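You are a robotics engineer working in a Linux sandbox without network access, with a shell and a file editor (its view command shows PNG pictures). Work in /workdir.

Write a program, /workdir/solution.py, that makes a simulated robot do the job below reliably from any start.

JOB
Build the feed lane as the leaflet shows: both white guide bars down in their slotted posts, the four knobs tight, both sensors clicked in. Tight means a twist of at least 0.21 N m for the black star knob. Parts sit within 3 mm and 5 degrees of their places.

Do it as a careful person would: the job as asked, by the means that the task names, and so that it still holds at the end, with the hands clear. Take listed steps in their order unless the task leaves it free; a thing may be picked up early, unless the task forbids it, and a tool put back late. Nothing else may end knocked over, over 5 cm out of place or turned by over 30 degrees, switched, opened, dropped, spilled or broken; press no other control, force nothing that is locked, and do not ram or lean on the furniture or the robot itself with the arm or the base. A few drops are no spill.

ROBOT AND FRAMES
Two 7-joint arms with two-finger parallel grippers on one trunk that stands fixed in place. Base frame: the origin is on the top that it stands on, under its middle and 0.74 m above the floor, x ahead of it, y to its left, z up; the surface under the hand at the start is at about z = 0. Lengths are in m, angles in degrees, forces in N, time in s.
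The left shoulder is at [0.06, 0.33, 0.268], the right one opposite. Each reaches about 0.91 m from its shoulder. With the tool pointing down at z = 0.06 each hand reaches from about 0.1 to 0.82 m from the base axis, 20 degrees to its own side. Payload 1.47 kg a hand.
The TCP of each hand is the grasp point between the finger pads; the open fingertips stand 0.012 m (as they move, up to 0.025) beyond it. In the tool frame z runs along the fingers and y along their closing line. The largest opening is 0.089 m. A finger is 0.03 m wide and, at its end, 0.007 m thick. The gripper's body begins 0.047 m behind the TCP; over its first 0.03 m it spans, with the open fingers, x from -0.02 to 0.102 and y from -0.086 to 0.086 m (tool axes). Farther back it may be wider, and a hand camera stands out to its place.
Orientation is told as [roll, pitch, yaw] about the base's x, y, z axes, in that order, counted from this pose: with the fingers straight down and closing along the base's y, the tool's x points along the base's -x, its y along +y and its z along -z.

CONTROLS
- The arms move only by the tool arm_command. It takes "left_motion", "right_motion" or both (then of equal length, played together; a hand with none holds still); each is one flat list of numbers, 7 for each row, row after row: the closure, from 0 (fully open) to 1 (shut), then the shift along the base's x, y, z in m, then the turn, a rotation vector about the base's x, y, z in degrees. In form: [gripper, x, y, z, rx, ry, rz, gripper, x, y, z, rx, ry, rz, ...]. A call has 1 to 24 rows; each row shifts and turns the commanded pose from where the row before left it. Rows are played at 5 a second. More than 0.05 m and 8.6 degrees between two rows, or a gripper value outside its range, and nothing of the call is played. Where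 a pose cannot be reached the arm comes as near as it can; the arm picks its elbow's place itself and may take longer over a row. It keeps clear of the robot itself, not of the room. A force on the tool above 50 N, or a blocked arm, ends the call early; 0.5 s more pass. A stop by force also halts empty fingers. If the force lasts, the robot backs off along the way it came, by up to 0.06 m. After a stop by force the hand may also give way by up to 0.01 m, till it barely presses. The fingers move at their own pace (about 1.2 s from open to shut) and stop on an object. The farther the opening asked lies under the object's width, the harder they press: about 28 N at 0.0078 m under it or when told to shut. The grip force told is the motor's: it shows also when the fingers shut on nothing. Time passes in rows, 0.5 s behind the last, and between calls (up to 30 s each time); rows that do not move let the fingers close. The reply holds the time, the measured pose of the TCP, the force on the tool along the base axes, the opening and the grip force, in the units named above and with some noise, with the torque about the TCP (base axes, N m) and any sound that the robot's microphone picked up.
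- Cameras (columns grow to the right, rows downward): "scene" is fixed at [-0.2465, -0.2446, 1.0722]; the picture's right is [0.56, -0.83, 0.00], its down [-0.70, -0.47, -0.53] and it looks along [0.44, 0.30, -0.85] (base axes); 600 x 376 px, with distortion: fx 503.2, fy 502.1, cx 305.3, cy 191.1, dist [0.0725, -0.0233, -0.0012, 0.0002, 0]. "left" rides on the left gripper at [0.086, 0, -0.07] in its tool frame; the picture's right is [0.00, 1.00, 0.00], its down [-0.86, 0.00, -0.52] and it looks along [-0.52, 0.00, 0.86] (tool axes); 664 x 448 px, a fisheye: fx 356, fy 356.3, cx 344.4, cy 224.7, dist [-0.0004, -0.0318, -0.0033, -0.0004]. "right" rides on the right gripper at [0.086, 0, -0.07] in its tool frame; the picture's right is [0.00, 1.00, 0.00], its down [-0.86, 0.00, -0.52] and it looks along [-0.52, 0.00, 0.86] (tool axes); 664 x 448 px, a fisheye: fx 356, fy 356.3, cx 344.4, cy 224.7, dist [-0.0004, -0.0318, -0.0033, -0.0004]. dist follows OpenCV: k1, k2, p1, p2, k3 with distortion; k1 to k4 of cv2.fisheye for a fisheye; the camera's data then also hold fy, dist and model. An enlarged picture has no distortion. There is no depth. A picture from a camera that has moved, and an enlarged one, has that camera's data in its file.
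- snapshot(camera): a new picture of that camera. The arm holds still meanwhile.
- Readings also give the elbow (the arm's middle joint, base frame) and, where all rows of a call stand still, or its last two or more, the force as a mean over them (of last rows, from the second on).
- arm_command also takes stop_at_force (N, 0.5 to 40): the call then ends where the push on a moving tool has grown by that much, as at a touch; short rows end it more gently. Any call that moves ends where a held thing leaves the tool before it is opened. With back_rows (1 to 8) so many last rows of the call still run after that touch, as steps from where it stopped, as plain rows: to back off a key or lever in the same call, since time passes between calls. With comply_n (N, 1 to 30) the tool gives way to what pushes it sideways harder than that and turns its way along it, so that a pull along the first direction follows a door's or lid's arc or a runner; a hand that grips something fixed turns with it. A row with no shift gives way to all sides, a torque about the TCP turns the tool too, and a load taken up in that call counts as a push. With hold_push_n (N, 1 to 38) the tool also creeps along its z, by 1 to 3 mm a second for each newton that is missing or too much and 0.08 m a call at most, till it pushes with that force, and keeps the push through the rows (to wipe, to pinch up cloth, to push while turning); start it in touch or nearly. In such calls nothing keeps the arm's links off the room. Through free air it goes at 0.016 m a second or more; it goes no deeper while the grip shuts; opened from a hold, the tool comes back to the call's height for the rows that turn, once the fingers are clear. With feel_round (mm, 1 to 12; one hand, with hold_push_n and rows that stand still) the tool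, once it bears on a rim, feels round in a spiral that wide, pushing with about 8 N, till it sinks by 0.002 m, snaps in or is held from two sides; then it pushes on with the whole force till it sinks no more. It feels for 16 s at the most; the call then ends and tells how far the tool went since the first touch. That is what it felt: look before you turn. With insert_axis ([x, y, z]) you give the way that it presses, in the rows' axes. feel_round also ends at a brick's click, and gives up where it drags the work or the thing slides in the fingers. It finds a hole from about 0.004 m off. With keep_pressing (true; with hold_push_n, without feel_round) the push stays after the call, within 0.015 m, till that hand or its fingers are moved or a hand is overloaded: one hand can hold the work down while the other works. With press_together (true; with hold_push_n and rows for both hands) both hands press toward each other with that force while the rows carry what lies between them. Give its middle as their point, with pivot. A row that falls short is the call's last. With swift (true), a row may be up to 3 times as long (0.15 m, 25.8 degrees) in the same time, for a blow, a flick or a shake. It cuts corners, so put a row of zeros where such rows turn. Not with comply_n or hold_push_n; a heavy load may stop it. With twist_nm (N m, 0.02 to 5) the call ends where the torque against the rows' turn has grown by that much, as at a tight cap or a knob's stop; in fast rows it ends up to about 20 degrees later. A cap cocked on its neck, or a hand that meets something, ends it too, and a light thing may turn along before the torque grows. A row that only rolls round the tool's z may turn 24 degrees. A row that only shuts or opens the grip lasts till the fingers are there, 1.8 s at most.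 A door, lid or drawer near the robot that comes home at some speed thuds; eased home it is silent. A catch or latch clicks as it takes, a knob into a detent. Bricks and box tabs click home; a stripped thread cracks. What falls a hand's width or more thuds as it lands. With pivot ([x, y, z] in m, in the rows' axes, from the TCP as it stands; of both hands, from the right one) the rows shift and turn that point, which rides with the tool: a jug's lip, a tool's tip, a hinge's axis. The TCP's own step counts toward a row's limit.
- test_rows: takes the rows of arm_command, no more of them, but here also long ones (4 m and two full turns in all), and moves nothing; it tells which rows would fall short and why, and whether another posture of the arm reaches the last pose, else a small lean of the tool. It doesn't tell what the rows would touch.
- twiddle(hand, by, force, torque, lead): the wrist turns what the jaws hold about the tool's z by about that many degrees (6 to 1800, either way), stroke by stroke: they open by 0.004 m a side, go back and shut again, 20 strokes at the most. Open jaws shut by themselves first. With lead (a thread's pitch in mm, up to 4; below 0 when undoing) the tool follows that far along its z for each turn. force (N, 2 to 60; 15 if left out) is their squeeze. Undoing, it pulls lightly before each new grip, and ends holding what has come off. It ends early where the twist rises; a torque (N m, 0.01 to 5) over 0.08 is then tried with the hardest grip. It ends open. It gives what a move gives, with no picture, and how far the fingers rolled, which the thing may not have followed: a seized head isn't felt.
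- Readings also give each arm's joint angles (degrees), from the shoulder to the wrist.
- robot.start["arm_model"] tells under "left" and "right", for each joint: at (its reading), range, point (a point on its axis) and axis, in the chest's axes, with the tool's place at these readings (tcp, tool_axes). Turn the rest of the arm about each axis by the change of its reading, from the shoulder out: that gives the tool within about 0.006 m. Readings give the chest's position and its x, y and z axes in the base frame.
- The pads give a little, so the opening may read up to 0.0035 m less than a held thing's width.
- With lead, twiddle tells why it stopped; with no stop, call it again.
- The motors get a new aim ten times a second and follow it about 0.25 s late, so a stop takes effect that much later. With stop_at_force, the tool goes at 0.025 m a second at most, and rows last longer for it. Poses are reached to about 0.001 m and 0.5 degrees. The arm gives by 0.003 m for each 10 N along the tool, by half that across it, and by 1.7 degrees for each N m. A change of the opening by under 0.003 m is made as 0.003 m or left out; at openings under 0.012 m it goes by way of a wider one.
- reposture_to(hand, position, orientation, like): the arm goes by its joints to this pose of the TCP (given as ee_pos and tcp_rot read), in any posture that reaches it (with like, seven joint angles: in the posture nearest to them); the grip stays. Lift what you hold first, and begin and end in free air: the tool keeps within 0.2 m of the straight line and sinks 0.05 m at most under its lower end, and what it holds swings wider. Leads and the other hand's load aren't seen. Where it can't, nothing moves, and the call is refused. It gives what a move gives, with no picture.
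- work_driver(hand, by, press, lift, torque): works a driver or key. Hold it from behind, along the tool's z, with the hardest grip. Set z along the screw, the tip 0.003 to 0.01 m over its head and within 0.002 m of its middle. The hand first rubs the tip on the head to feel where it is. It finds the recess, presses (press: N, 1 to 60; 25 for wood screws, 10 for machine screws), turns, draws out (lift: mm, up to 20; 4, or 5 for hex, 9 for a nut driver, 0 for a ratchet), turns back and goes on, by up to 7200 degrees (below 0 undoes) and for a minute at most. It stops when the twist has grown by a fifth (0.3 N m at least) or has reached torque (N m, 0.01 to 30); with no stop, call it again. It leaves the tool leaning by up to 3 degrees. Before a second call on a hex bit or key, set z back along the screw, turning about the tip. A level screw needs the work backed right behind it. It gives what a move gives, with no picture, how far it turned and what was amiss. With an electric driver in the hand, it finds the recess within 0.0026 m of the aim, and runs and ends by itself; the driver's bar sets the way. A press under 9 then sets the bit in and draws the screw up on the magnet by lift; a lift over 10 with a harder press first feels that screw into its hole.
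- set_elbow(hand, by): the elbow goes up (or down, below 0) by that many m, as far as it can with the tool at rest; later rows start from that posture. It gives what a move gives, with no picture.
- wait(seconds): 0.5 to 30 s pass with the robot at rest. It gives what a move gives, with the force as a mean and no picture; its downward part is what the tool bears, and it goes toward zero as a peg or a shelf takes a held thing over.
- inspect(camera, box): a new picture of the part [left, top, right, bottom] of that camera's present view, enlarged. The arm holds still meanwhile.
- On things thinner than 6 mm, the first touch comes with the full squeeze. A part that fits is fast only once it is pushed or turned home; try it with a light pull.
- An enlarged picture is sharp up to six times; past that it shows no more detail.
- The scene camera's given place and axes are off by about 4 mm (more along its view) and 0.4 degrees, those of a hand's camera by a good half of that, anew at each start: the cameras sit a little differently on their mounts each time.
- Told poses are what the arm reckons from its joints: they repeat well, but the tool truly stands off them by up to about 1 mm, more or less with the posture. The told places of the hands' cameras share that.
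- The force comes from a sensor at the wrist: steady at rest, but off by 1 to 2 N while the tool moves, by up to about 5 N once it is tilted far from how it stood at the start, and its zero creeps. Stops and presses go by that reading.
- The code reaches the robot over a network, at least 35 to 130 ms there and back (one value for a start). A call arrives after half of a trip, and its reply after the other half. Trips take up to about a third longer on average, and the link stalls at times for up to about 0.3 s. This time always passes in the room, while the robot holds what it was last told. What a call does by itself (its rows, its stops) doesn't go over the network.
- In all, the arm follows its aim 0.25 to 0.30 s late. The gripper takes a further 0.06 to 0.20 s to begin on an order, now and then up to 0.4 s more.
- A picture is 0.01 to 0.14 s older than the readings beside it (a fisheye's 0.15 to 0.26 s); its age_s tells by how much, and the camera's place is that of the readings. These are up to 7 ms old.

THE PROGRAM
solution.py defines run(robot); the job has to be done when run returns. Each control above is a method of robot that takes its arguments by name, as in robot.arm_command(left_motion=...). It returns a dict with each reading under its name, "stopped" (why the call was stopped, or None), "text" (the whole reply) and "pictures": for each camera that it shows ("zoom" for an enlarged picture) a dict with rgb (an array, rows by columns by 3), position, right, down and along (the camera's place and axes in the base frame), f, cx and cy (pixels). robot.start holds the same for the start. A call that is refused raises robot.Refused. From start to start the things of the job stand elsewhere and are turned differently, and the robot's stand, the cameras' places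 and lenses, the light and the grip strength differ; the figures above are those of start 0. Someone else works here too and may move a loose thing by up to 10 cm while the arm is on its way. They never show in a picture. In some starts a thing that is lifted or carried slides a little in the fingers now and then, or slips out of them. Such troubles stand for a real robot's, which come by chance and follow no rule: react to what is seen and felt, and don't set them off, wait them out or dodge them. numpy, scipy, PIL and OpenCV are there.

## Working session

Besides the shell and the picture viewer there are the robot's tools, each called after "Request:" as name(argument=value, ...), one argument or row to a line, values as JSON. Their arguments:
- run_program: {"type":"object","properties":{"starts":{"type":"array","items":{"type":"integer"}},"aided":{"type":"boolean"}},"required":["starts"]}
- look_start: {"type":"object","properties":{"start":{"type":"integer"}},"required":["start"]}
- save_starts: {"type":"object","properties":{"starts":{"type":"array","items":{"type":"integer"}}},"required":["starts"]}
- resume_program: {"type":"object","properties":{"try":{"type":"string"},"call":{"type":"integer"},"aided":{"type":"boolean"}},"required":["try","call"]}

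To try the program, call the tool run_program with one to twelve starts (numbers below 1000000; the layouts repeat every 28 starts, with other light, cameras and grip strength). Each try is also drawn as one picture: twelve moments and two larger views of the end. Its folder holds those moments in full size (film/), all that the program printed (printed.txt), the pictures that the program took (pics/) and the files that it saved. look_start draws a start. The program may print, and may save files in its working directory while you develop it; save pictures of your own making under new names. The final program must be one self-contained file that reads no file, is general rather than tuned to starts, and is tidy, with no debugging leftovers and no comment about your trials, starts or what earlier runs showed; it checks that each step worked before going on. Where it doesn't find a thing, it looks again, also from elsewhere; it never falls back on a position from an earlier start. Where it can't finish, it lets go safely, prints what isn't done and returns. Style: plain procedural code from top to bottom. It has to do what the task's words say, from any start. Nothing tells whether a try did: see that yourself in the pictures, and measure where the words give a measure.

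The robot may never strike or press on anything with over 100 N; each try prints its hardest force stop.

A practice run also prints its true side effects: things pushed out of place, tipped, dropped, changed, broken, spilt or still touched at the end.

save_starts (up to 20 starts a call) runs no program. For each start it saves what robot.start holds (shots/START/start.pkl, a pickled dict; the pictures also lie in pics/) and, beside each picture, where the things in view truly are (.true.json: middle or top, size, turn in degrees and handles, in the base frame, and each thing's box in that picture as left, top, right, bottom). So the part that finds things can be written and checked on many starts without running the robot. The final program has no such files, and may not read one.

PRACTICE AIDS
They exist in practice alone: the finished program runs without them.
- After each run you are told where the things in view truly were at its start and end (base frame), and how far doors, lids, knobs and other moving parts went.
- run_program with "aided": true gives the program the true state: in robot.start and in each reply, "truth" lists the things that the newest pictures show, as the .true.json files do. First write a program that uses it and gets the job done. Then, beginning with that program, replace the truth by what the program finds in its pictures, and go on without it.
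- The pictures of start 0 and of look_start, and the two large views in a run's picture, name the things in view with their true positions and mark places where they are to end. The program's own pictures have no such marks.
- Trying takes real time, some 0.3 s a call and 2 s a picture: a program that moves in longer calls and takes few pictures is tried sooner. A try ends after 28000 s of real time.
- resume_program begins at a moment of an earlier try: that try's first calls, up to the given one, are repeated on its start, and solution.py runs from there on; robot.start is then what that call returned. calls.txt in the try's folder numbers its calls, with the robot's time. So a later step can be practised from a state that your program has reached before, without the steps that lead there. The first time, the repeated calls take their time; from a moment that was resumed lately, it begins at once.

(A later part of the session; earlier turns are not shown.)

```bash
cd /workdir; cat src/h_plan.py src/i_work.py
```

```text
# ------------------------------------------------------------------ planning grasps

ORDER = ("strip", "block", "post", "bar", "bridge", "knob", "sensor")
CLEAR_HEIGHT = LAYER + 0.03
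ALL_ROUND = range(0, 360, 30)
SYMMETRIES = {"post": (0,), "knob": ALL_ROUND, "sensor": ALL_ROUND}
# Ways to hold a part for fitting: its kind, the turns about its z at which the fingers close on it, its width there,
# the tool's tilts, where the fingertips go (along the tool's x, and up), and a cost.
GRIPS = [("strip", (0, 180), 0.018, (0, 15, -15), (0.04, -0.002), 0),
         ("block", (90, 270), 0.0216, (0, 15, -15), (0, 0.013), 0),
         ("block", (0, 180), 0.0536, (30, -30, 45, -45), (0, 0.012), 0),
         ("post", (0, 180), 0.034, (0, 15, -15, 30, -30), (0, 0.022), 0),
         ("post", (90, 270), 0.04, (15, -15, 30, -30), (0, 0.022), 2),      # a tilted pad spans the slot
         ("bar", (0, 180), 0.0216, (0, 15, -15), (0, 0.013), 0),
         ("bridge", (90, 270), 0.044, (0, 15, -15), (0, -0.004), 0),
         ("knob", ALL_ROUND, 0.03, (0,), (0, -0.004), 0),
         ("sensor", ALL_ROUND, 0.021, (0, 45, -45, 55, -55), (0, 0.005), 0)]


def seats(kind):
    """Where the parts of a kind belong, in the plate's frame."""
    middle = POCKET_FLOOR + SHAPES[kind].half[2]
    post_top = POCKET_FLOOR + 2 * SHAPES["post"].half[2]
    bridge_top = post_top + 2 * SHAPES["bridge"].half[2]
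    return {"strip": [flat(x, 0, middle, 90) for x in (-0.02, 0.02)],
            "block": [flat(0, -0.165, middle, 90)],
            "post": [flat(x, y, middle, -90 * np.sign(y)) for x, y in CORNERS * (0.052, 0.159)],
            "bar": [flat(x, 0, PLATE_TOP + SHAPES["bar"].half[2], 90) for x in (0.052, -0.052)],
            "bridge": [flat(0, y, (post_top + bridge_top) / 2, 90) for y in (-0.166, 0.166)],
            "knob": [flat(x, y, bridge_top + SHAPES["knob"].half[2]) for x, y in STUDS],
            "sensor": [flat(0, y, bridge_top + 0.003) for y in (-0.166, 0.166)]}[kind]


def tilted_tool(tips, tilt, width):
    """The tool with its fingertips at a point, closing along y and tilted about that line."""
    return pose(tips, (0, tilt, 0)) @ DOWN @ pose((0, 0, -tip_reach(width)))


def seat_grasps(kind):
    """Ways to hold a part while it is fitted, as poses of the tool in the part's frame."""
    found = []
    for _, turns, width, tilts, (along, height), cost in (grip for grip in GRIPS if grip[0] == kind):
        for tilt, turn in product(tilts, turns):
            if kind == "sensor":        # the pads stay off the flange
                tips = (0, 0, height - 0.001 * bool(tilt) + 0.0077 * abs(np.tan(np.radians(tilt))))
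            else:                       # the pads' lower corner stays at one height
                tips = (-along, 0, height + 0.0135 * abs(np.sin(np.radians(tilt))))
            found.append(SimpleNamespace(tool=flat(yaw=turn) @ tilted_tool(tips, tilt, width), width=width, cost=cost))
    return found


def bench_grasps(kind, rest):
    """Ways to hold a thing that rests at that pose, for moving it about the bench."""
    half, found = SHAPES[kind].half, []
    round_about_z = SHAPES[kind].spins and abs(rest[2, 2]) > 0.9
    for T in [rest @ flat(yaw=turn) for turn in (range(0, 180, 30) if round_about_z else (0,))]:
        top = T[2, 3] + np.abs(T[2, :3]) @ half
        height = max(top - 0.03, max(2 * T[2, 3] - top, 0) + 0.0025)
        for axis in (1,) if round_about_z else range(3):
            width = 2 * half[axis]
            if width > 0.07 or abs(T[2, axis]) > 0.3 or (kind, axis) == ("post", 0) and abs(T[2, 2]) > 0.9:
                continue
            heading = np.degrees(np.arctan2(T[1, axis], T[0, axis]))
            holds = list(product(range(-60, 61, 15), (0,), (0, 0.007, -0.007), (height,)))
            if kind == "strip":     # only an end of it may stand clear of the plate; rolling it takes a shallow hold
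                holds += product((0, 15, -15), (0,), (0, 0.11, -0.11, 0.119, -0.119), (height, top - 0.0065))
            if kind == "post" and fallen(kind, T):      # a steep tilt is possible only near its ends
                holds += product((30, -30, 45, -45, 60, -60), (0,), (0.025, -0.025), (height,))
            if kind == "sensor" and not round_about_z and axis < 2:     # the hand may also lean round its axis
                holds += product((0, 10, -10), (20, -20), (0, 0.007, -0.007), (0.0088,))
            for turn, (tilt, roll, aside, level) in product((90, -90), holds):
                lean = np.sin(np.radians(tilt))
                tips = (aside - (0.012 if kind == "knob" else 0.008) * lean, 0, level + 0.0135 * abs(lean) - T[2, 3])
                tool = inv(rest) @ flat(*T[:3, 3], heading + turn) @ pose(turn=(roll, 0, 0)) @ tilted_tool(tips, tilt, width)
                if (box_gaps(carry(tool, HOUSING[:, :3]), [(pose(), half)]) - HOUSING[:, 3]).min() > 0.004:
                    found.append(SimpleNamespace(tool=tool, width=width, cost=100 * (abs(aside) + level - height) + 20 * width))
    return found


def slant_of(T):
    return np.degrees(np.arccos(np.clip(-T[2, 2], -1, 1)))


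def backed(T, distance):
    return T @ pose((0, 0, -distance))


def cleared(T, spheres):
    """T raised until the spheres, given in its frame, are over everything on the bench."""
    return raised(T, max(CLEAR_HEIGHT - (carry(T, spheres[:, :3])[:, 2] - spheres[:, 3]).min(), 0.002))


def hand_room(poses, gripper, boxes, guard=True):
    """The least gap that the hand keeps on its way through the poses; it may skim the bench.
    The guard round the robot's columns holds for the hand, not for its load."""
    steps = [poses[0]] + [T for A, B in zip(poses, poses[1:]) for T in between(A, B, 0.012, 5)]
    middles, radii = np.array([carry(T, gripper[:, :3]) for T in steps]), gripper[:, 3]
    columns = np.vstack([cell.mast] + [arm.spheres[arm.links == 0] for arm in cell.arms.values()])
    own = sphere_gap(middles, radii, columns[:, :3], columns[:, 3]).min() - SELF_ROOM if guard else 1
    return min((box_gaps(middles, boxes) - radii).min(), 10 * (middles[..., 2] - radii).min(), own)


def setbacks(hand, move):
    """How often this move has gone wrong before."""
    differences = [apart(T, move.tool) for failed, T in cell.setbacks if failed == hand]
    return sum(distance < 0.03 and angle < 20 for distance, angle in differences)


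def strain(hand, move):
    """Grows as a move comes too near to the shoulder or to the end of the arm's reach, and with each setback."""
    distances = wrist_reach(hand, move)
    return np.inf if distances.max() > 0.72 else \
        30 * max(distances.max() - 0.6, 0.25 - distances.min(), 0) + distances.mean() + 4 * setbacks(hand, move)


def near_boxes(part, T):
    return [(B, half) for B, half in obstacles(part) if box_gaps(T[None, :3, 3], [(B, half + (0, 0, 1))])[0] < 0.4]


def lookout(start, points):
    """The nearest pose, level with `start`, from which the hand's camera has the points in view."""
    poses = [nudged(start, unit(start[:3, 0] * (1, 1, 0)) * shift) for shift in np.arange(0, 0.11, 0.015)]
    return next((T for T in poses if project(lens_at(HANDS[0], T), points)[:, 1].min() > 20), poses[-1])


def pick_move(part, grasp, T, skew):
    """How the hand looks at a part at pose T, comes to it and leaves with it; None if it has no room.
    With a skew, the closing fingers turn the part by that many degrees."""
    tool, span = nudged(T, turn=(0, 0, skew)) @ grasp.tool, grasp.width + 0.0007 * abs(skew)
    if slant_of(tool) > (32 if skew else 62):
        return None
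    load, boxes = load_spheres(part.kind, inv(grasp.tool)), near_boxes(part, tool)
    spares = (0.018, 0.012, 0.008, 0.005)[:4 if part.kind == "strip" else 3]
    if hand_room([tool], hand_spheres(span + spares[-1]), boxes) < 0.0015:
        return None
    for spare, back in product(spares, (0.04, 0.11)):
        gripper, out = hand_spheres(span + spare), backed(tool, back)
        start, loaded = cleared(out, gripper), np.vstack([gripper, load])
        room = hand_room([start, out, tool], gripper, boxes)
        if room < (0.0015 if spare < 0.01 else 0.004):
            continue
        lifts = [raised(tool, 0.01), cleared(tool, loaded)]
        if slant_of(tool) > 5 and min(hand_room(lifts, gripper, boxes), hand_room(lifts, load, boxes, False)) < 0.001:
            lifts = [lifts[0], raised(out, 0.01), cleared(out, loaded)]
            if hand_room(lifts, load, boxes, False) < 0.001:
                continue
        return SimpleNamespace(poses=[lookout(start, corners_of(part.kind, T)), start, out, tool, *lifts], tool=tool,
                               gap=span + spare, grasp=grasp, skew=skew, boxes=boxes, routes={},
                               cost=grasp.cost + abs(skew) / 5 + slant_cost(tool) - 200 * min(room, 0.012) - 50 * spare)
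    return None


def place_move(part, grasp, T):
    """How the hand sets a part down at pose T and leaves it; None if it has no room."""
    tool = T @ grasp.tool
    if slant_of(tool) > 62:
        return None
    gripper, boxes = hand_spheres(grasp.width + 0.008), near_boxes(part, tool)
    start = cleared(tool, np.vstack([gripper, load_spheres(part.kind, inv(grasp.tool))]))
    poses = [start, tool, backed(tool, 0.04), cleared(backed(tool, 0.04), gripper)]
    room = hand_room(poses, gripper, boxes)
    return None if room < 0.001 else SimpleNamespace(poses=poses, tool=tool, gap=grasp.width + 0.008, goal=T, boxes=boxes,
                                                     routes={}, cost=slant_cost(tool) - 100 * min(room, 0.012))


def slant_cost(tool):
    return slant_of(tool) / 15 + (slant_of(tool) / 30) ** 2


def route_of(hand, move, near=None):
    if hand not in move.routes:
        move.routes[hand] = plan_route(hand, move, near)
    return move.routes[hand]


def easiest(options, tries=30):
    """The routes of the option (cost, hand, moves) that is cheapest with the arm's postures counted in, or None."""
    def least_cost(option):
        cost, hand, moves = option
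        return cost + sum(getattr(move.routes[hand], "cost", np.inf) for move in moves if hand in move.routes)

    best, least = None, np.inf
    for _ in range(min(tries, len(options))):
        options = sorted(options, key=least_cost)
        _, hand, moves = option = options.pop(0)
        if least_cost(option) >= least - 0.5:
            break
        routes = [route_of(hand, moves[0])]
        routes += [route_of(hand, move, routes[0].way[-1]) for move in moves[1:] if routes[0]]
        if least_cost(option) < least:
            best, least = routes, least_cost(option)
    return best


def picks_of(part, grasps, T):
    """The hands and moves that can take a part from pose T, the easiest first."""
    skews = (0, 15, -15, 30, -30, 45, -45) if part.kind == "sensor" and T[2, 2] < 0.9 else (0,)
    moves = filter(None, (pick_move(part, grasp, T, skew) for grasp, skew in product(grasps, skews) if not skew or grasp.width < 0.03))
    options = [(move.cost + strain(hand, move), hand, move) for move in moves for hand in HANDS if setbacks(hand, move) < 2]
    return sorted((option for option in options if np.isfinite(option[0])), key=lambda option: option[0])


def turned_copies(kind, T):
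    return [T @ flat(yaw=turn) for turn in SYMMETRIES.get(kind, (0, 180))]


def plan_transfer(part, picks, goals, tries=30):
    """The easiest of the picks after which the same hand can set the part down at one of the goals."""
    options = []
    for cost, hand, pick in picks:
        for place in filter(None, (place_move(part, pick.grasp, goal) for goal in goals)):
            turn = apart(pick.tool, place.tool)[1]
            options.append((cost + place.cost + strain(hand, place) + turn / 200, hand, (pick, place)))
    routes = easiest(options, tries)
    return routes and SimpleNamespace(route=routes[0], goals=goals, cost=sum(route.cost for route in routes))


def plan_fitting(part, T, seat, tries=30):
    return plan_transfer(part, picks_of(part, seat_grasps(part.kind), T), turned_copies(part.kind, seat), tries)


def free_spots(part, target, boxes):
    """Places on the bench that are clear of the boxes, those between the arms and toward the target first."""
    xs, ys = np.arange(0.13, cell.wall_x - 0.14, 0.015), cell.plate[1, 3] + np.arange(-0.54, 0.55, 0.015)
    points = np.stack(np.meshgrid(xs, ys, [0.005]), axis=-1).reshape(-1, 3)
    room = box_gaps(points, boxes) - np.sort(SHAPES[part.kind].half)[1 - (part.kind == "bar")]
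    columns = np.array([(0.03, 0, 0)] + [arm.points[0] * (1, 1, 0) for arm in cell.arms.values()])
    crowding = np.maximum(0.2 - norm(points[:, None] - columns, axis=2).min(axis=1), 0)
    cost = np.abs(points[:, 1] - target[1] / 3) + 0.3 * np.abs(points[:, 0] - 0.3) + 2 * crowding - 5 * np.minimum(room, 0.07)
    chosen, (spacing, count) = [], (0.04, 80) if SHAPES[part.kind].span > 0.1 else (0.08, 10)      # long things fit at few
    for k in np.argsort(cost):
        if room[k] > 0.02 and len(chosen) < count and all(norm(points[k, :2] - c) > spacing for c in chosen):
            chosen.append(points[k, :2])
    return chosen


def levelled(part):
    """How a part would rest on the bench with the side down that it has down now."""
    up = np.argmax(np.abs(part.pose[2, :3]))
    level = Rotation.align_vectors([np.sign(part.pose[2, up]) * np.array([0, 0, 1])], [part.pose[:3, up]])[0]
    return nudged(part.pose, (0, 0, SHAPES[part.kind].half[up]) - part.pose[:3, 3], level.as_rotvec(degrees=True))


def free_poses(part, target, rests=None, keep_out=()):
    """Poses on free bench in these rests, or else upright and as the part rests now. They keep off the robot's columns
    and the places where things were lost."""
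    rests = rests or SHAPES[part.kind].rests[:1] + [levelled(part)] * int(part.pose[2, 2] < 0.9)
    columns = [(pose(arm.points[0] * (1, 1, 0)), np.array([0.07, 0.07, 0.3])) for arm in cell.arms.values()]
    boxes = obstacles(part) + columns + [box((-0.12, -0.055, 0), (0.08, 0.055, 0.3)), *keep_out]
    boxes += [(pose(T[:3, 3] * (1, 1, 0)), np.array([0.08, 0.08, 0.1])) for T in cell.lost.values()]
    poses = [flat(*spot, 0, yaw) @ rest for spot in free_spots(part, target, boxes)
             for rest in rests for yaw in (0, 90, 180, 270, 45, 135, 225, 315)]
    return [T for T in poses if room_for(part.kind, T, boxes) > 0.018 and
            (np.abs(corners_of(part.kind, T)[:, :2] - cell.bench.mean(axis=0)) < np.ptp(cell.bench, axis=0) / 2).all()]


def reachable_picks(part, T):
    """Yields a few different picks that can be made of a part that rests at pose T."""
    counts = {}
    for option in picks_of(part, seat_grasps(part.kind) + bench_grasps(part.kind, T), T)[:160]:
        _, hand, move = option
        sort = hand, T[2, 2] < 0.9 and move.grasp.tool[2, 2] < -0.4
        if counts.get(sort, 0) < 3 and route_of(hand, move):
            counts[sort] = counts.get(sort, 0) + 1 / max(route_of(hand, move).cost - 1, 1)
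            yield option
< truncated lines 268-657 >
...bg
                if height_over(hand, tool) < SEATED[kind]:
                    return
        glide(hand, raised(tcp(hand), ENTRY[kind] + 0.012 - height_over(hand, tool)), step=0.008, slack=0.02)
    raise Trouble(f"the {kind} does not go in")


def lower_bar(hand, goal):
    """Lowers a bar into both slots. An end that lands on its post twists the wrist; the bar is then moved away from it."""
    entry, stride, last = ENTRY["bar"], 0.002, 0
    for _ in range(7):
        tool = line_up(hand, goal)
        idle = torque(hand)
        glide(hand, raised(tool, entry - 0.004), step=0.002)
        lever = np.cross((0, 0, 1), torque(hand) - idle) @ goal[:3, 0]
        log("bar lever", lever, torque(hand) - idle, force(hand))  # dbg
        if abs(lever) < 0.13:
            for _ in range(7):
                feel_toward(hand, raised(tcp(hand), -0.008 - height_over(hand, tool)), 7, 0.004)
                log("sank", height_over(hand, tool) * 1000, force(hand), torque(hand) - idle)  # dbg
                if height_over(hand, tool) < SEATED["bar"]:
                    return
                glide(hand, nudged(tcp(hand), 0.001 * unit(force(hand) * (1, 1, 0))))
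            break
        stride, last = stride / 2 if lever * last < 0 else stride, lever
        goal = goal @ pose((-stride * np.sign(lever), 0, 0))
        glide(hand, raised(tcp(hand), entry + 0.015 - height_over(hand, tool)), step=0.008)
    raise Trouble("the bar does not go in")


def shows_colour(picture, kind, T):
    """Whether the top of a part at pose T has the part's colour, as far as the picture shows it."""
    form, eye = SHAPES[kind], picture.pose[:3, 3]
    marks = rectangle(-0.006, 0, 0.008, 0.01) if kind == "post" else CORNERS * np.maximum(0.4 * form.half, form.half - 0.008)[:2]
    pixels = to_top_view(eye, carry(T, np.c_[marks, np.full(4, form.half[2])]))[None]
    colours, free = colour_maps(picture)
    return not colours or (sample(np.float32(free & ~colours[form.colour]), pixels) > 0.5).sum() < 2


def check_seat(hand, part, goal):
    """Looks whether a part that was let go sits at the goal, and raises Trouble if not."""
    corners = corners_of(part.kind, goal)
    views = [[snapshot(hand), enlargement(hand, corners)]]
    if part.kind == "strip":        # its height shows only from the side
        aside = view_from_above(goal[:3, 3] + (0.13, 0, 0), 0.27) or view_from_above(goal[:3, 3] - (0.13, 0, 0), 0.27)
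        views += [[aside, enlargement(aside.hand, corners)]] if aside else []
    for view in views:
        back = inv(measure_base(part.kind, view, goal[:3, 3]))
        for picture in view:
            picture.pose, picture.fingers = back @ picture.pose, [(form, back @ T) for form, T in picture.fingers]
    pictures = sum(views, [])
    fit = refit(SHAPES[part.kind], goal, pictures, known_things(part), (0.001, 0.001, 0.003, 1, 1, 0.5), 60)
    shift, angle = fit.pose[:3, 3] - goal[:3, 3], apart(goal, fit.pose)[1]
    log("seat", part.kind, shift * 1000, turn_between(goal, fit.pose), fit.support, fit.doubt[:3] * 1000)  # dbg
    keep(pictures, "after", part.kind, fit.pose)  # dbg
    # An empty seat shares many edges with an angular part.
    coloured = SHAPES[part.kind].spins or all(shows_colour(view[0], part.kind, fit.pose) for view in views)
    if fit.support < ON_SEAT[part.kind] or not coloured:
        forget(part)
        raise Trouble(f"the {part.kind} is not on its seat")
    if part.kind == "strip":        # one end may ride on the pocket's rim
        shift[2] += SHAPES["strip"].half[0] * abs(fit.pose[2, 0])
    if norm(shift[:2]) > 0.003 or shift[2] > SEATED[part.kind] + 0.0008 or angle > 5:
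        part.pose = fit.pose if part.seat is None else goal
        raise Trouble(f"the {part.kind} does not sit right")


def fit_in(hand, goals, seat):
    """Puts the held part on its seat. Knobs and sensors have yet to be made fast after that."""
    part, goal = cell.held[hand], bring(hand, goals)
    resting = raised(goal, THREAD) if part.kind == "knob" else goal
    cell.heard = ""
    try:
        (lower_bar if part.kind == "bar" else work_down)(hand, resting)
    except Trouble:
        play(hand, still(hand, 4))
        if not slipped(hand):       # a part that slips out here may well drop into its seat
            raise
        log("slipped over the seat")  # dbg
    let_go(hand)
    check_seat(hand, part, resting)
    part.pose, part.seat, part.fast = goal, seat, part.kind != "knob" and (part.kind != "sensor" or "snap" in cell.heard)


def twiddle_down(hand):
    """Screws a knob down by rolling the wrist; tells whether it got tight."""
    top = tcp(hand)
    for _ in range(6):
        stopped = call("twiddle", hand=hand, by=1800, force=20, torque=TWIST, lead=1.25)
        cell.aim[hand] = tcp(hand)
        log("twiddle", stopped, height_over(hand, top) * 1000, joints(hand), extras())  # dbg
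        if stopped or height_over(hand, top) < -THREAD - 0.003:
            break
    return "twist" in (stopped or "")


def swing_down(hand, gap):
    """Screws a knob down by swinging the hand, which may be tilted, round it; tells whether it got tight."""
    def rows(opening, angle=0, count=1):
        return [[1 - opening / FULL_GAP, 0, 0, 0, 0, 0, angle / count]] * count

    for stroke in range(45):
        stopped = play(hand, rows(gap) + rows(gap, 2 * SWING if stroke else SWING, 8) + rows(gap) + rows(0.015)) or \
            play(hand, rows(0.015, -2 * SWING, 12), twist_nm=TWIST)
        if stopped:
            log("stroke", stroke, stopped[:80], finger_gap(hand) * 1000, torque(hand), force(hand))  # dbg
            return "torque grew" in stopped
    return False


def tighten(part):
    """Turns a knob that sits on its stud until it is down on the bridge and tight."""
    route = plan_reach(part, -0.008, 0.042, (0, 15, -15, 25, -25), SWING)
    hand, tool = route.hand, route.move.tool
    log("reach", hand, slant_of(tool), route.cost, route.way[-1])  # dbg
    go_to(route)
    set_gap(hand, route.move.gap)
    upright = slant_of(tool) < 5
    if feel_toward(hand, raised(tool, 0.01 * upright), 5, 0.005):
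        raise Trouble("the fingers met something on the way to the knob")
    tight = upright and twiddle_down(hand) or swing_down(hand, route.move.gap)
    set_gap(hand, route.move.gap)
    glide(hand, raised(tcp(hand), -height_over(hand, route.move.poses[0])), step=0.01, slack=0.02)
    check_seat(hand, part, part.pose)
    if not tight:
        raise Trouble("the knob is not tight yet")
    part.fast = True


def click_in(part):
    """Presses on a sensor that sits in its bridge until it snaps in."""
    route = plan_reach(part, SHAPES["sensor"].half[2], 0)
    hand, tool = route.hand, route.move.tool
    go_to(route)
    glide(hand, raised(tool, 0.012))
    feel_toward(hand, raised(tool, -0.004), 3, 0.002)
    log("touch", height_over(hand, tool) * 1000, force(hand), extras())  # dbg
    for push in (28, 37):
        if "snap" not in cell.heard:
            press(hand, push)
            log("  at", (tcp(hand)[:3, 3] - tool[:3, 3]) * 1000)  # dbg
    glide(hand, route.move.poses[0], step=0.01, slack=0.02)
    check_seat(hand, part, part.pose)
    if "snap" not in cell.heard:
        raise Trouble("the sensor did not click")
    part.fast = True


# ------------------------------------------------------------------ the job

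def open_seats(kind):
    taken = [part.seat for part in cell.parts if part.kind == kind]
    return sorted(((n, cell.plate @ T) for n, T in enumerate(seats(kind)) if n not in taken), key=lambda s: s[1][1, 3])


def move_out(part, seat, most_cost=np.inf, keep_out=()):
    """Takes a part to a better place on the bench, and stands it up if it has fallen; tells whether there was a way."""
    toppled = fallen(part.kind, part.pose)
    plan = plan_righting(part, seat) if toppled else plan_relay(part, seat, keep_out)
    if not plan or plan.cost > most_cost:
        return False
    log("relay", part.kind, plan.route.hand, part.pose[:3, 3], plan.goals[0][:3, 3], plan.goals[0][2, 2], slant_of(plan.route.move.tool), plan.cost)  # dbg
    pick(part, plan.route)
    set_down(plan.route.hand, plan.goals)
    if toppled:
        forget(part)
        survey([part.kind], everywhere=False)
    return True


def slide_out(part):
    route = plan_push(part)
    if route:
        log("push", part.kind, route.hand, part.pose[:3, 3], (route.move.poses[3] - route.move.tool)[:3, 3], route.move.tool[:3, 2], slant_of(route.move.tool), route.cost)  # dbg
        shove(part, route)
    return bool(route)


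def near(kind, T, part, distance):
    return room_for(kind, T, [(part.pose, SHAPES[part.kind].half)]) < distance


def clear_round(kind, spots, within=0.06):
    """Moves away one of the other parts that crowd a part of this kind at these poses; tells whether it did."""
    boxes = [(T, SHAPES[kind].half + within) for T in spots]
    crowd = sorted(((room_for(p.kind, p.pose, boxes), p) for p in loose() if p.kind in ORDER and p.kind != kind), key=lambda c: c[0])
    return any(move_out(part, open_seats(part.kind)[0][1], keep_out=boxes)
               for room, part in crowd if room < 0 and open_seats(part.kind))


def fit_next(kind):
    """Brings one more part of a kind to its seat, or nearer to it, or clears what is in its way."""
    for _ in range(2):
        survey([kind, *cell.lost], everywhere=not loose(kind))
    if not loose(kind):
        raise Impasse(f"no further {kind} is to be seen")
    parts, places = sorted(loose(kind), key=lambda part: part.pose[1, 3]), open_seats(kind)
    pairs = [(part, (seat, T)) for part, (seat, T) in list(zip(parts, places)) + list(product(parts, places))
             if not any(near(kind, T, p, 0.002) for p in loose() if p is not part)]
    for part, (seat, T) in pairs:
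        plan = not fallen(kind, part.pose) and plan_fitting(part, part.pose, T)
        if plan and plan.route.cost > 4 and move_out(part, T, plan.cost - 3):
            return
        if plan:
            log("plan", kind, plan.route.hand, part.pose[:3, 3], seat, slant_of(plan.route.move.tool), plan.cost)  # dbg
            pick(part, plan.route)
            fit_in(plan.route.hand, plan.goals, seat)
            return
    if not (any(move_out(part, T) for part, (_, T) in pairs) or any(slide_out(part) for part in parts) or
            clear_round(kind, [part.pose for part in parts] + [T for _, T in places]) or
            clear_round(kind, [part.pose for part in parts], 0.15)):
        cell.setbacks, cell.trying = [], None
        raise Trouble(f"no {kind} can be reached")


def clear_ahead(kind):
    """Moves away a later part that the growing lane would put out of reach; tells whether all is clear."""
    for part in loose():
        if part.sure and part.kind in ORDER[ORDER.index(kind) + 1:] and \
                room_for(part.kind, part.pose, cell.fixed[1:2]) < 0.15 and not at_its_turn(can_take, part, part.pose):
            log("ahead", part.kind, part.pose[:3, 3])  # dbg
            if move_out(part, open_seats(part.kind)[0][1]) or slide_out(part) or \
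                    any(clear_round(part.kind, [part.pose], within) for within in (0.06, 0.15)):
                return False
    return True


def recover(put_back):
    """After a trouble: brings both hands up, empty. What they hold goes to a free place, or back to where it was."""
    for hand in HANDS:
        part = cell.held[hand]
        play(hand, still(hand, 4))
        if slipped(hand):
            forget(part)
        if not cell.held[hand] and finger_gap(hand) > (1 - cell.closure[hand]) * FULL_GAP + 0.002:
            set_gap(hand, finger_gap(hand) + 0.009)
        rise(hand)
        if cell.held[hand]:
            set_down(hand, ([] if put_back else free_poses(part, tcp(hand)[:3, 3])) or [part.pose])


def attempt(step, *arguments):
    """Runs a step and, if it goes wrong, says why and makes the hands free again."""
    for action, given in [(step, arguments)] + [(recover, [put_back]) for put_back in (False, False, True, False, True)]:
        cell.trying = None
        try:
            return action(*given)
        except Trouble as trouble:
            print(f"Trouble: {trouble}.")
            cell.setbacks += [cell.trying] if cell.trying else []
    raise Impasse("the hands could not be made free")


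def setup(robot):
    cell.robot, cell.reply, cell.rng = robot, robot.start, np.random.default_rng(0)
    cell.parts, cell.lost, cell.lost_at, cell.setbacks, cell.trying, cell.heard = [], {}, None, [], None, ""
    cell.arms = {hand: build_arm(hand) for hand in HANDS}
    cell.mast = np.vstack([beads(*c) for c in MAST_CAPSULES])
    cell.closure = {hand: 0.0 for hand in HANDS}
    cell.held = {hand: None for hand in HANDS}
    cell.aim = {hand: tcp(hand) for hand in HANDS}
    cell.mount = {hand: np.eye(4) for hand in HANDS}
    cell.camera_place = {hand: carry(inv(tcp(hand)), robot.start["pictures"][hand]["position"]) for hand in HANDS}
    cell.lens = {hand: read_picture(hand, robot.start["pictures"][hand]) for hand in HANDS}
    # Until the plate is found, the leaflet and the walls are taken to be as near as they can be.
    cell.fixed = [box((0.44, -2, 0), (0.7, 2, 0.3))]
    cell.bench = np.array([(-0.1, -0.9), (0.66, 0.9)])
    cell.wall_x, cell.wall_y = 0.66, min(-0.48, (present_spheres("right")[0] @ (0, 1, 0, -1)).min() - 0.02)


def still_to_do(kind):
    return COUNTS[kind] - sum(part.fast for part in cell.parts if part.kind == kind)


def build():
    for kind in ORDER:
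        for _ in range(8 if kind in ("post", "bar") else 0):
            if attempt(clear_ahead, kind):
                break
        for _ in range(4 * COUNTS[kind] + 8):
            waiting = [part for part in cell.parts if part.seat is not None and not part.fast]
            checkpoint() if still_to_do(kind) else 0  # dbg
            if waiting:
                attempt(tighten if waiting[0].kind == "knob" else click_in, waiting[0])
            elif still_to_do(kind):
                attempt(fit_next, kind)
        if still_to_do(kind):
            raise Impasse(f"not every {kind} could be fitted")


def stand_back():
    """Empties the hands and takes them up, clear of the lane."""
    for hand, side in zip(HANDS, (1, -1)):
        if cell.held[hand]:
            play(hand, rows_through(hand, [raised(tcp(hand), -tcp(hand)[2, 3])], 0.005, 2), stop_at_force=3)
            let_go(hand)
        rise(hand)
        aim_camera(hand, np.array([0.35, 0.35 * side, 0]), 0.5, yaws_near(present_yaw(hand)))


def run(robot):
    setup(robot)
    for steps in ((find_plate, calibrate, lambda: survey(COUNTS), build), (stand_back,)):
        try:
            for step in steps:
                step()
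        except (Trouble, Impasse) as trouble:
            print(f"Stopped: {trouble}.")
    undone = [f"{still_to_do(kind)} of {COUNTS[kind]} {kind}s" for kind in ORDER if still_to_do(kind)]
    print("Not fitted: " + ", ".join(undone) + "." if undone else "The feed lane is built.")
```

```bash
cd /workdir; sed -n 262,420p src/h_plan.py
```

```text
    for option in picks_of(part, seat_grasps(part.kind) + bench_grasps(part.kind, T), T)[:160]:
        _, hand, move = option
        sort = hand, T[2, 2] < 0.9 and move.grasp.tool[2, 2] < -0.4
        if counts.get(sort, 0) < 3 and route_of(hand, move):
            counts[sort] = counts.get(sort, 0) + 1 / max(route_of(hand, move).cost - 1, 1)
            yield option


def can_take(part, T):
    return any(reachable_picks(part, T))


def at_its_turn(planner, part, *arguments):
    """Plans for the time when all the kinds that come before this part are fitted."""
    parts, earlier = cell.parts, ORDER[:ORDER.index(part.kind)]
    cell.parts = [p for p in parts if p.kind not in earlier] + \
        [SimpleNamespace(kind=kind, pose=cell.plate @ T, seat=n) for kind in earlier for n, T in enumerate(seats(kind))]
    plan = planner(part, *arguments)
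    cell.parts = parts
    return plan


def plan_relay(part, seat, keep_out):
    """A transfer to a place on the bench from which the part can go to its seat; its cost counts both ways."""
    picks, plans = list(reachable_picks(part, part.pose)), []
    for T in free_poses(part, seat[:3, 3], None, keep_out) if picks else ():
        plan = plan_transfer(part, picks, [T], 10)
        onward = plan and at_its_turn(plan_fitting, part, T, seat, 4)
        if onward:
            plan.cost += onward.cost + (T[2, 2] < 0.9)
            plans.append(plan)
            if min(p.cost for p in plans) < 1 + len(plans):
                break
    return min(plans, key=lambda p: p.cost, default=None)


def can_right(part, T):
    """Whether a part that lies at pose T is easy to take in a hold in which it can be stood up."""
    upright = [flat(*T[:2, 3], 0, yaw) @ SHAPES[part.kind].rests[0] for yaw in (0, 90, 180, 270)]
    grasps = [grasp for grasp in bench_grasps(part.kind, T) if any(place_move(part, grasp, goal) for goal in upright)]
    return any(getattr(route_of(hand, move), "cost", np.inf) < 3 for _, hand, move in picks_of(part, grasps, T)[:4])


def plan_righting(part, seat):
    """A transfer that stands a fallen part up; failing that, one that lays it where that can be done.
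    An upturned knob is first laid on its side; a strip is tipped over its edge."""
    form, best, least = SHAPES[part.kind], None, np.inf
    picks = picks_of(part, seat_grasps(part.kind) + bench_grasps(part.kind, part.pose), part.pose)
    if part.kind == "strip":
        rests = [lying(0.014, (37 * np.sign(part.pose[2, 1]), 0, 0))]
    else:
        rests = [form.falls[0] if part.pose[2, 2] < -0.9 else form.rests[0], levelled(part)]
    for rest, drawback in zip(rests, (0, 12)):
        if least > drawback + 2:
            goals = free_poses(part, seat[:3, 3], [rest])
            if abs(rest[2, 2]) < 0.7:
                goals = islice((T for T in goals if can_right(part, T)), 4)
            if part.pose[2, 2] < -0.9 and not drawback:
                goals = (copy for T in goals for copy in turned_copies(part.kind, T))
            suited = sorted(picks, key=lambda option: option[0] + slant_cost(rest @ option[2].grasp.tool))
            plan = plan_transfer(part, suited[:40], list(goals)[:48], 80)
            if plan and plan.cost + drawback < least:
                best, least = plan, plan.cost + drawback
    return best


def slides(part, boxes):
    """Free straight ways for a low part to slide, the most promising first; a strip slides only lengthwise."""
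    here, found = room_for(part.kind, part.pose, boxes), []
    lengthwise = [yaw_of(part.pose) + way + skew for way in (0, 180) for skew in (0, 2, -2, 3.5, -3.5)]
    ways = (np.arange(0.015, 0.15, 0.01), lengthwise) if part.kind == "strip" else (np.arange(0.03, 0.15, 0.023), range(0, 360, 15))
    for length, heading in product(*ways):
        shift = length * flat(yaw=heading)[:3, 0]
        rooms = [room_for(part.kind, nudged(part.pose, k * shift), boxes) for k in np.linspace(0.1, 1, 10)]
        if min(rooms) > min(here, 0.004) - 0.001:
            found.append((0.2 * length - min(rooms[-1], 0.04), heading, shift))
    return [option[1:] for option in sorted(found, key=lambda option: option[0])]


def push_starts(part, heading, boxes):
    """Where the shut fingers can stand behind a part to push it that way: a cost, the pose and the gap to the part.
    They push with the flat of a finger or, if need be, their edges; near the bench or, if need be, from over the plate."""
    gripper, steps, body = hand_spheres(0), np.arange(0.18, 0, -0.002), [(part.pose, SHAPES[part.kind].half)]
    inward, found = flat(yaw=heading)[:3, 0], []

    def gaps(T):
        return box_gaps(carry(T, gripper[:, :3]) - steps[:, None, None] * inward, body) - gripper[:, 3]

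    riding = 10 * norm(np.cross(inward, part.pose[:3, 2])) * (part.kind == "sensor")       # up its round side
    manners = [(90, 0.003, 0), (0, 0.003, 2), (90, PLATE_TOP + 0.0025, 3 + riding)][:1 if part.kind == "strip" else 3]
    for (side, level, cost), flip, lean, tilt in product(manners, (0, 180), (0, 20, -20, 40, -40), (0, 20, -20, 40, -40, 55, -55)):
        tool = flat(*part.pose[:2, 3], 0, heading + side + flip) @ pose(turn=(lean, 0, 0)) @ pose(turn=(0, tilt, 0)) @ DOWN
        if slant_of(tool) > 57 or part.kind == "strip" and lean and tilt:       # a corner would steer it aside
            continue
        tool = raised(tool, level - (carry(tool, gripper[:, :3])[:, 2] - gripper[:, 3]).min())
        tool = nudged(tool, -tool[:3, 2] * (1, 1, 0) * (level + 0.009 - tool[2, 3]) / tool[2, 2])
        for aside in 0.004 * np.array([0, 1, -1, 2, -2, 3, -3]):
            T = nudged(tool, aside * np.cross(inward, (0, 0, 1)))
            touch, sphere = next(iter(np.argwhere(gaps(T) < 0)), (0, 0))
            start = min(np.cumprod(gaps(backed(T, back)).min(axis=1) > 0.003).sum() for back in (0, 0.015, 0.03, 0.045)) - 1
            if start < 0 or not 0 < touch - start < 16 or gripper[sphere, 2] < -0.01:
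                break
            T = nudged(T, -inward * steps[start])
            if hand_room([T], gripper, boxes) > 0.002:
                found.append((cost + slant_cost(T) + 100 * abs(aside), T, steps[start] - steps[touch] + 0.003))
                break
    return found


def push_move(tool, shift, boxes):
    """How the shut fingers come down to a pose, go on by a shift and leave; None if they have no room."""
    gripper, out = hand_spheres(0), backed(tool, 0.045)
    poses = [cleared(out, gripper), out, tool, *(nudged(T, shift) for T in (tool, out, cleared(out, gripper)))]
    return None if hand_room(poses, gripper, boxes) < 0.002 else SimpleNamespace(
        poses=poses, tool=tool, gap=0, boxes=boxes, routes={})


def plan_push(part):
    """A route to push a low part over the bench to where it can be taken, or None."""
    boxes, starts, best, least = near_boxes(part, part.pose), {}, None, np.inf
    low = corners_of(part.kind, part.pose)[:, 2].max() < 0.043
    for tried, (heading, shift) in enumerate(slides(part, boxes) if low else ()):
        if least < 4 + tried / 3:
            break
        if heading not in starts:
            starts[heading] = push_starts(part, heading, boxes)
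        moves = [(cost, push_move(T, shift + gap * unit(shift), boxes)) for cost, T, gap in starts[heading]]
        options = [(cost + strain(hand, move), hand, (move,))
                   for cost, move in moves if move for hand in HANDS if not setbacks(hand, move)]
        pick = options and next(reachable_picks(part, nudged(part.pose, shift)), None)
        routes = pick and easiest(options, 60)
        if routes:
            cost = next(c for c, move in moves if move is routes[0].move) / 2 + routes[0].cost + route_of(*pick[1:]).cost
            if cost < least:
                best, least = routes[0], cost
    return best


def plan_reach(part, height, gap, tilts=(0,), swing=0):
    """A route that takes the TCP down on a fitted part's axis, till the fingertips are at a height over its middle,
    with room to swing that far each way."""
    options = []
    for yaw, tilt in product(range(0, 360, 15), tilts):
        tool = part.pose @ flat(yaw=yaw) @ tilted_tool((0, 0, height + 0.0135 * abs(np.sin(np.radians(tilt)))), tilt, gap)
        tool[:2, 3] = part.pose[:2, 3]
        poses = [cleared(tool, hand_spheres(gap))] + [nudged(tool, turn=(0, 0, k * swing)) for k in (0, 1, -1)]
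        move = SimpleNamespace(poses=poses, tool=tool, gap=gap, boxes=near_boxes(part, tool), routes={})
        if hand_room(poses, hand_spheres(gap), move.boxes) > 0.001:
            options += [(strain(hand, move) + slant_cost(tool) + apart(tcp(hand), tool)[0] +
                         apart(tcp(hand), tool)[1] / 200, hand, (move,)) for hand in HANDS]
    routes = easiest(options, 100)
    if not routes:
        cell.setbacks = []
        raise Trouble(f"the {part.kind} cannot be reached on its seat")
    return routes[0]
```

```bash
cd /workdir; sed -n 1,250p src/i_work.py
```

```text
# ------------------------------------------------------------------ picking up and setting down

def feel_toward(hand, T, push, step):
    """A straight move that ends at a touch; tells whether it did."""
    touched = bool(play(hand, rows_through(hand, [T], step, 2) + still(hand), stop_at_force=push))
    check_hold(hand)
    return touched


def press(hand, push, rows=(), **options):
    """Creeps straight down until the tool pushes that hard, and keeps the push through the rows."""
    stopped = play(hand, still(hand, 2) + list(rows), hold_push_n=push, insert_axis=[0, 0, -1], **options)
    log("  pressed", push, options or "", (stopped or "")[:70], force(hand), extras())  # dbg
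    check_hold(hand)


def slipped(hand):
    return bool(cell.held[hand]) and finger_gap(hand) < cell.held[hand].grasp.width - 0.006


def check_hold(hand):
    if slipped(hand):
        raise Trouble(f"the {cell.held[hand].kind} slipped out of the fingers")


def locate(part, pictures, slack):
    """Corrects a loose part's pose from close pictures; raises Trouble if it is not there any more."""
    spread = np.maximum(rest_spread(part.kind, part.pose, slack), (0, 0, 0.001, 0, 0, 0))
    if part.kind == "sensor":
        spread[3:5] = 3 if part.pose[2, 2] < 0.9 else 0.5
    if part.kind == "bar" and slack < 0.002:        # from close by its ends are out of sight
        spread[0] = 0.0001
    frame = flat(*part.pose[:3, 3], yaw_of(part.pose))
    fit = refit(SHAPES[part.kind], part.pose, pictures, known_things(part), spread, 40, frame)
    log("locate", part.kind, carry(inv(frame), fit.pose[:3, 3]) * 1000, turn_between(part.pose, fit.pose), fit.support, fit.shares[:2], fit.doubt[:3] * 1000)  # dbg
    keep(pictures, "locate", part.kind, fit.pose)  # dbg
    if fit.support < max(0.75 * BELIEF[part.kind][1], 0.2) or fit.shares[:2].min() < 0.12:
        forget(part)
        raise Trouble(f"the {part.kind} is not where it was seen")
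    part.pose = fit.pose


def look_again(hand, part):
    """Makes sure of a part, and of what lies round it, from where the hand hovers."""
    play(hand, still(hand))
    picture = snapshot(hand)
    try:
        locate(part, [picture], 0.003)
    finally:
        notice(picture)


def pick(part, route):
    hand, grasp = route.hand, route.move.grasp
    go_to(route)
    cell.closure[hand] = 1 - route.move.gap / FULL_GAP
    look_again(hand, part)
    move = pick_move(part, grasp, part.pose, route.move.skew)
    if not move:
        raise Trouble(f"there is no room round the {part.kind}")
    start, out, tool, *lifts = move.poses[1:]
    cell.closure[hand] = 1 - move.gap / FULL_GAP
    glide(hand, start, raised(out, 0.025))
    locate(part, [enlargement(hand, corners_of(part.kind, part.pose))], 0.001)
    tool, back = nudged(part.pose, turn=(0, 0, move.skew)) @ grasp.tool, apart(out, tool)[0]
    if hand_room([tcp(hand), backed(tool, back), tool], hand_spheres(move.gap), move.boxes) < 0:
        raise Trouble(f"there is no room round the {part.kind}")
    if feel_toward(hand, backed(tool, back), 5, 0.005) or feel_toward(hand, tool, 5, 0.005):
        forget(part)
        raise Trouble(f"the fingers met something on the way to the {part.kind}")
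    offset, idle = carry(inv(tcp(hand)), tool[:3, 3]), torque(hand)
    set_gap(hand, grasp.width - 0.01)
    part.pose = nudged(part.pose, turn=(0, 0, move.skew))
    play(hand, still(hand, 2))
    log("grip", finger_gap(hand) * 1000, offset * 1000, force(hand))  # dbg
    if not -0.004 < finger_gap(hand) - grasp.width < 0.003:
        forget(part)
        raise Trouble(f"the fingers did not close on the {part.kind} as expected")
    if part.kind == "strip" and abs(finger_gap(hand) - grasp.width) > 0.001:        # it is 2 mm wider than high
        part.pose = part.pose @ pose(turn=(-90 if fallen(part.kind, part.pose) else 90, 0, 0))
        raise Trouble("the strip lies on another side than it seemed")
    if part.kind in ("strip", "block", "bridge"):       # long things may have been moved lengthwise in the meantime
        locate(part, [snapshot(hand)], 0.001)
    part.grip, part.grasp, cell.held[hand] = pose(offset * (1, 0, 1)) @ inv(grasp.tool), grasp, part
    shift = tcp(hand) @ inv(move.tool)
    glide(hand, shift @ lifts[0], step=0.005)
    if part.kind == "bar" and norm(torque(hand) - idle) > 0.2:
        glide(hand, shift @ move.tool, step=0.005)
        forget(part)
        raise Trouble("the bar was not taken by its middle")
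    glide(hand, *(shift @ T for T in lifts[1:]), step=0.02)
    check_hold(hand)


def shove(part, route):
    """Pushes a part over the bench with the shut fingers, and looks where it went."""
    hand, (_, out, tool, end, *_) = route.hand, route.move.poses
    go_to(route)
    cell.setbacks.append(cell.trying)
    glide(hand, out)
    if not feel_toward(hand, tool, 5, 0.005):
        jammed = feel_toward(hand, end, 8, 0.004)
        log("pushed", jammed, (tcp(hand)[:3, 3] - tool[:3, 3]) * 1000, force(hand))  # dbg
        glide(hand, nudged(tcp(hand), 0.004 * unit((tool - end)[:3, 3])))
    forget(part)
    rise(hand)
    survey([part.kind], everywhere=False)


def measure_grip(hand, pictures):
    """Corrects the pose of the held part in the fingers, where it may have slid or turned."""
    part = cell.held[hand]
    form, things, tool = SHAPES[part.kind], known_things(part), tcp(hand)
    lengthwise = 0.02 if part.kind == "bar" else 1      # the ends of a held bar are out of sight
    fits = [refit(form, tool @ part.grip, pictures, things, (lengthwise * slide, 0.0005, slide, 0.3, turn, 0.3), starts, tool)
            for slide, turn, starts in ((0.001, 1, 24), (0.005, 6, 100))]
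    fit = fits[1] if fits[1].support > fits[0].support + 0.05 and fits[1].evidence > fits[0].evidence else fits[0]
    change = inv(tool) @ fit.pose @ inv(part.grip)
    log("in hand", change[:3, 3] * 1000, turn_between(np.eye(4), change), np.array([f.support for f in fits]), fit.shares[:3])  # dbg
    keep(pictures, "grip", part.kind, fit.pose)  # dbg
    part.grip = inv(tool) @ fit.pose


def hover(hand, goal, height, more=()):
    """Holds the part that high over the goal, and measures how it sits in the fingers from pictures that also cover
    more points; gives the pictures. If it has turned far, the arm's way is planned anew."""
    part = cell.held[hand]
    for _ in range(3):
        glide(hand, raised(goal @ inv(part.grip), height))
        pictures = [snapshot(hand), enlargement(hand, np.vstack([corners_of(part.kind, place_of(part)), *more]))]
        measure_grip(hand, pictures)
        if apart(inv(part.grip), part.grasp.tool)[1] < 10:
            return pictures
        log("turned in the fingers")  # dbg
        part.grasp = SimpleNamespace(tool=inv(part.grip), width=part.grasp.width)
        rise(hand)
        bring(hand, [goal])
    raise Trouble(f"the {part.kind} keeps turning in the fingers")


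def let_go(hand):
    part = cell.held[hand]
    part.pose = place_of(part)
    set_gap(hand, part.grasp.width + 0.008)
    cell.held[hand] = None
    rise(hand)


def rise(hand):
    """Draws the hand up until it, and what it holds, is over everything on the bench."""
    step = 0.01 if cell.held[hand] else 0.03
    if cleared(tcp(hand), present_gripper(hand))[2, 3] > tcp(hand)[2, 3] + 0.015:
        glide(hand, raised(tcp(hand), 0.02) if cell.held[hand] else backed(tcp(hand), 0.04), step=0.01, slack=0.025)
        glide(hand, cleared(tcp(hand), present_gripper(hand)), step=step, slack=0.012)


def bring(hand, goals):
    """Carries the held part over one of the goals, and tells which."""
    part = cell.held[hand]
    moves = filter(None, (place_move(part, part.grasp, goal) for goal in goals))
    options = [(move.cost + strain(hand, move) + apart(tcp(hand), move.tool)[1] / 200, hand, (move,)) for move in moves]
    routes = easiest(options, 80)
    if not routes:
        raise Trouble(f"the {part.kind} cannot be brought to its place")
    go_to(routes[0])
    check_hold(hand)
    return routes[0].move.goal


def set_down(hand, goals):
    """Puts the held part on the bench at one of the goals."""
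    part, goal = cell.held[hand], bring(hand, goals)
    for height in (place_of(part)[2, 3] - goal[2, 3], 0.04):
        hover(hand, goal, height)
    tool = goal @ inv(part.grip)
    if feel_toward(hand, raised(tool, 0.012), 5, 0.005):
        raise Trouble(f"something lies where the {part.kind} was to be put")
    feel_toward(hand, raised(tool, -0.015), 3, 0.002)
    log("set down", (tcp(hand)[:3, 3] - tool[:3, 3]) * 1000)  # dbg
    let_go(hand)
    part.pose = goal


# ------------------------------------------------------------------ fitting

# How far above its seat a part can first meet what it goes on or into.
ENTRY = {"strip": 0.005, "block": 0.005, "post": 0.134, "bar": 0.1, "bridge": 0.029, "knob": 0.009, "sensor": 0.024}
# How high a part may still seem to stand when it is down; the pockets are only 5 mm deep.
SEATED = {"strip": 0.0012, "block": 0.0022, "post": 0.0022, "bar": 0.006, "bridge": 0.004, "knob": 0.0035, "sensor": 0.004}
# The least edge support at which a part counts as seen on its seat.
ON_SEAT = {"strip": 0.5, "block": 0.46, "post": 0.3, "bar": 0.55, "bridge": 0.43, "knob": 0.3, "sensor": 0.3}
THREAD = 0.008      # how far a knob goes down as it is screwed on
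TWIST, SWING = 0.35, 30     # N m to which a knob is tightened; degrees to each side of a stroke by hand


def measure_base(kind, pictures, near):
    """The shift that takes what a part goes on from where it is known to where these pictures show it."""
    form, T, things = PLATE, cell.plate, known_things()[1:]
    if kind == "sensor":
        bridge = min((p for p in cell.parts if p.kind == "bridge"), key=lambda p: norm(p.pose[:3, 3] - near))
        form, T, things = SHAPES["bridge"], bridge.pose, known_things(bridge)
    fit = refit(form, T, pictures, things, (0.001, 0.001, 0.001, 0.1, 0.1, 0.2), 40, pose(near))
    shift = fit.pose @ inv(T)
    log("base", (carry(shift, near) - near) * 1000, turn_between(np.eye(4), shift), fit.support, fit.doubt[:3] * 1000)  # dbg
    keep(pictures, "plate", "bridge" if kind == "sensor" else "plate", fit.pose)  # dbg
    return shift if fit.support > 0.25 else np.eye(4)


def line_up(hand, goal):
    """Looks at the held part and at its place, and brings it just over the entry. Gives the tool's pose for the goal."""
    part = cell.held[hand]
    entry = ENTRY[part.kind]
    mouth = carry(goal, (0, 0, entry - SHAPES[part.kind].half[2]))
    pictures = hover(hand, goal, entry + 0.025, mouth + 0.03 * BOX_CORNERS[:4] * (1, 1, 0))
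    if part.kind != "bar":          # a held bar hides the plate
        goal = measure_base(part.kind, pictures, mouth) @ goal
    tool = goal @ inv(part.grip)
    glide(hand, raised(tool, entry + 0.008), step=0.01)
    return tool


def height_over(hand, tool):
    return tcp(hand)[2, 3] - tool[2, 3]


def work_down(hand, goal):
    """Lowers the held part until it bears at the goal, feeling round wherever it catches."""
    kind = cell.held[hand].kind
    for _ in range(4):
        tool = line_up(hand, goal)
        if not feel_toward(hand, raised(tool, ENTRY[kind] - 0.02), 4, 0.002) and ENTRY[kind] > 0.016:
            feel_toward(hand, raised(tool, -0.01), 5, 0.004)
        log("sank", height_over(hand, tool) * 1000, force(hand))  # dbg
        before = np.inf
        while height_over(hand, tool) < before - 0.002:
            before = height_over(hand, tool)
            for push, options in ((5, {}), (10, {"feel_round": 4})):
                press(hand, push, **options)
                log("  at", (tcp(hand)[:3, 3] - tool[:3, 3]) * 1000)  # dbg
                if height_over(hand, tool) < SEATED[kind]:
                    return
        glide(hand, raised(tcp(hand), ENTRY[kind] + 0.012 - height_over(hand, tool)), step=0.008, slack=0.02)
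    raise Trouble(f"the {kind} does not go in")


def lower_bar(hand, goal):
    """Lowers a bar into both slots. An end that lands on its post twists the wrist; the bar is then moved away from it."""
    entry, stride, last = ENTRY["bar"], 0.002, 0
```

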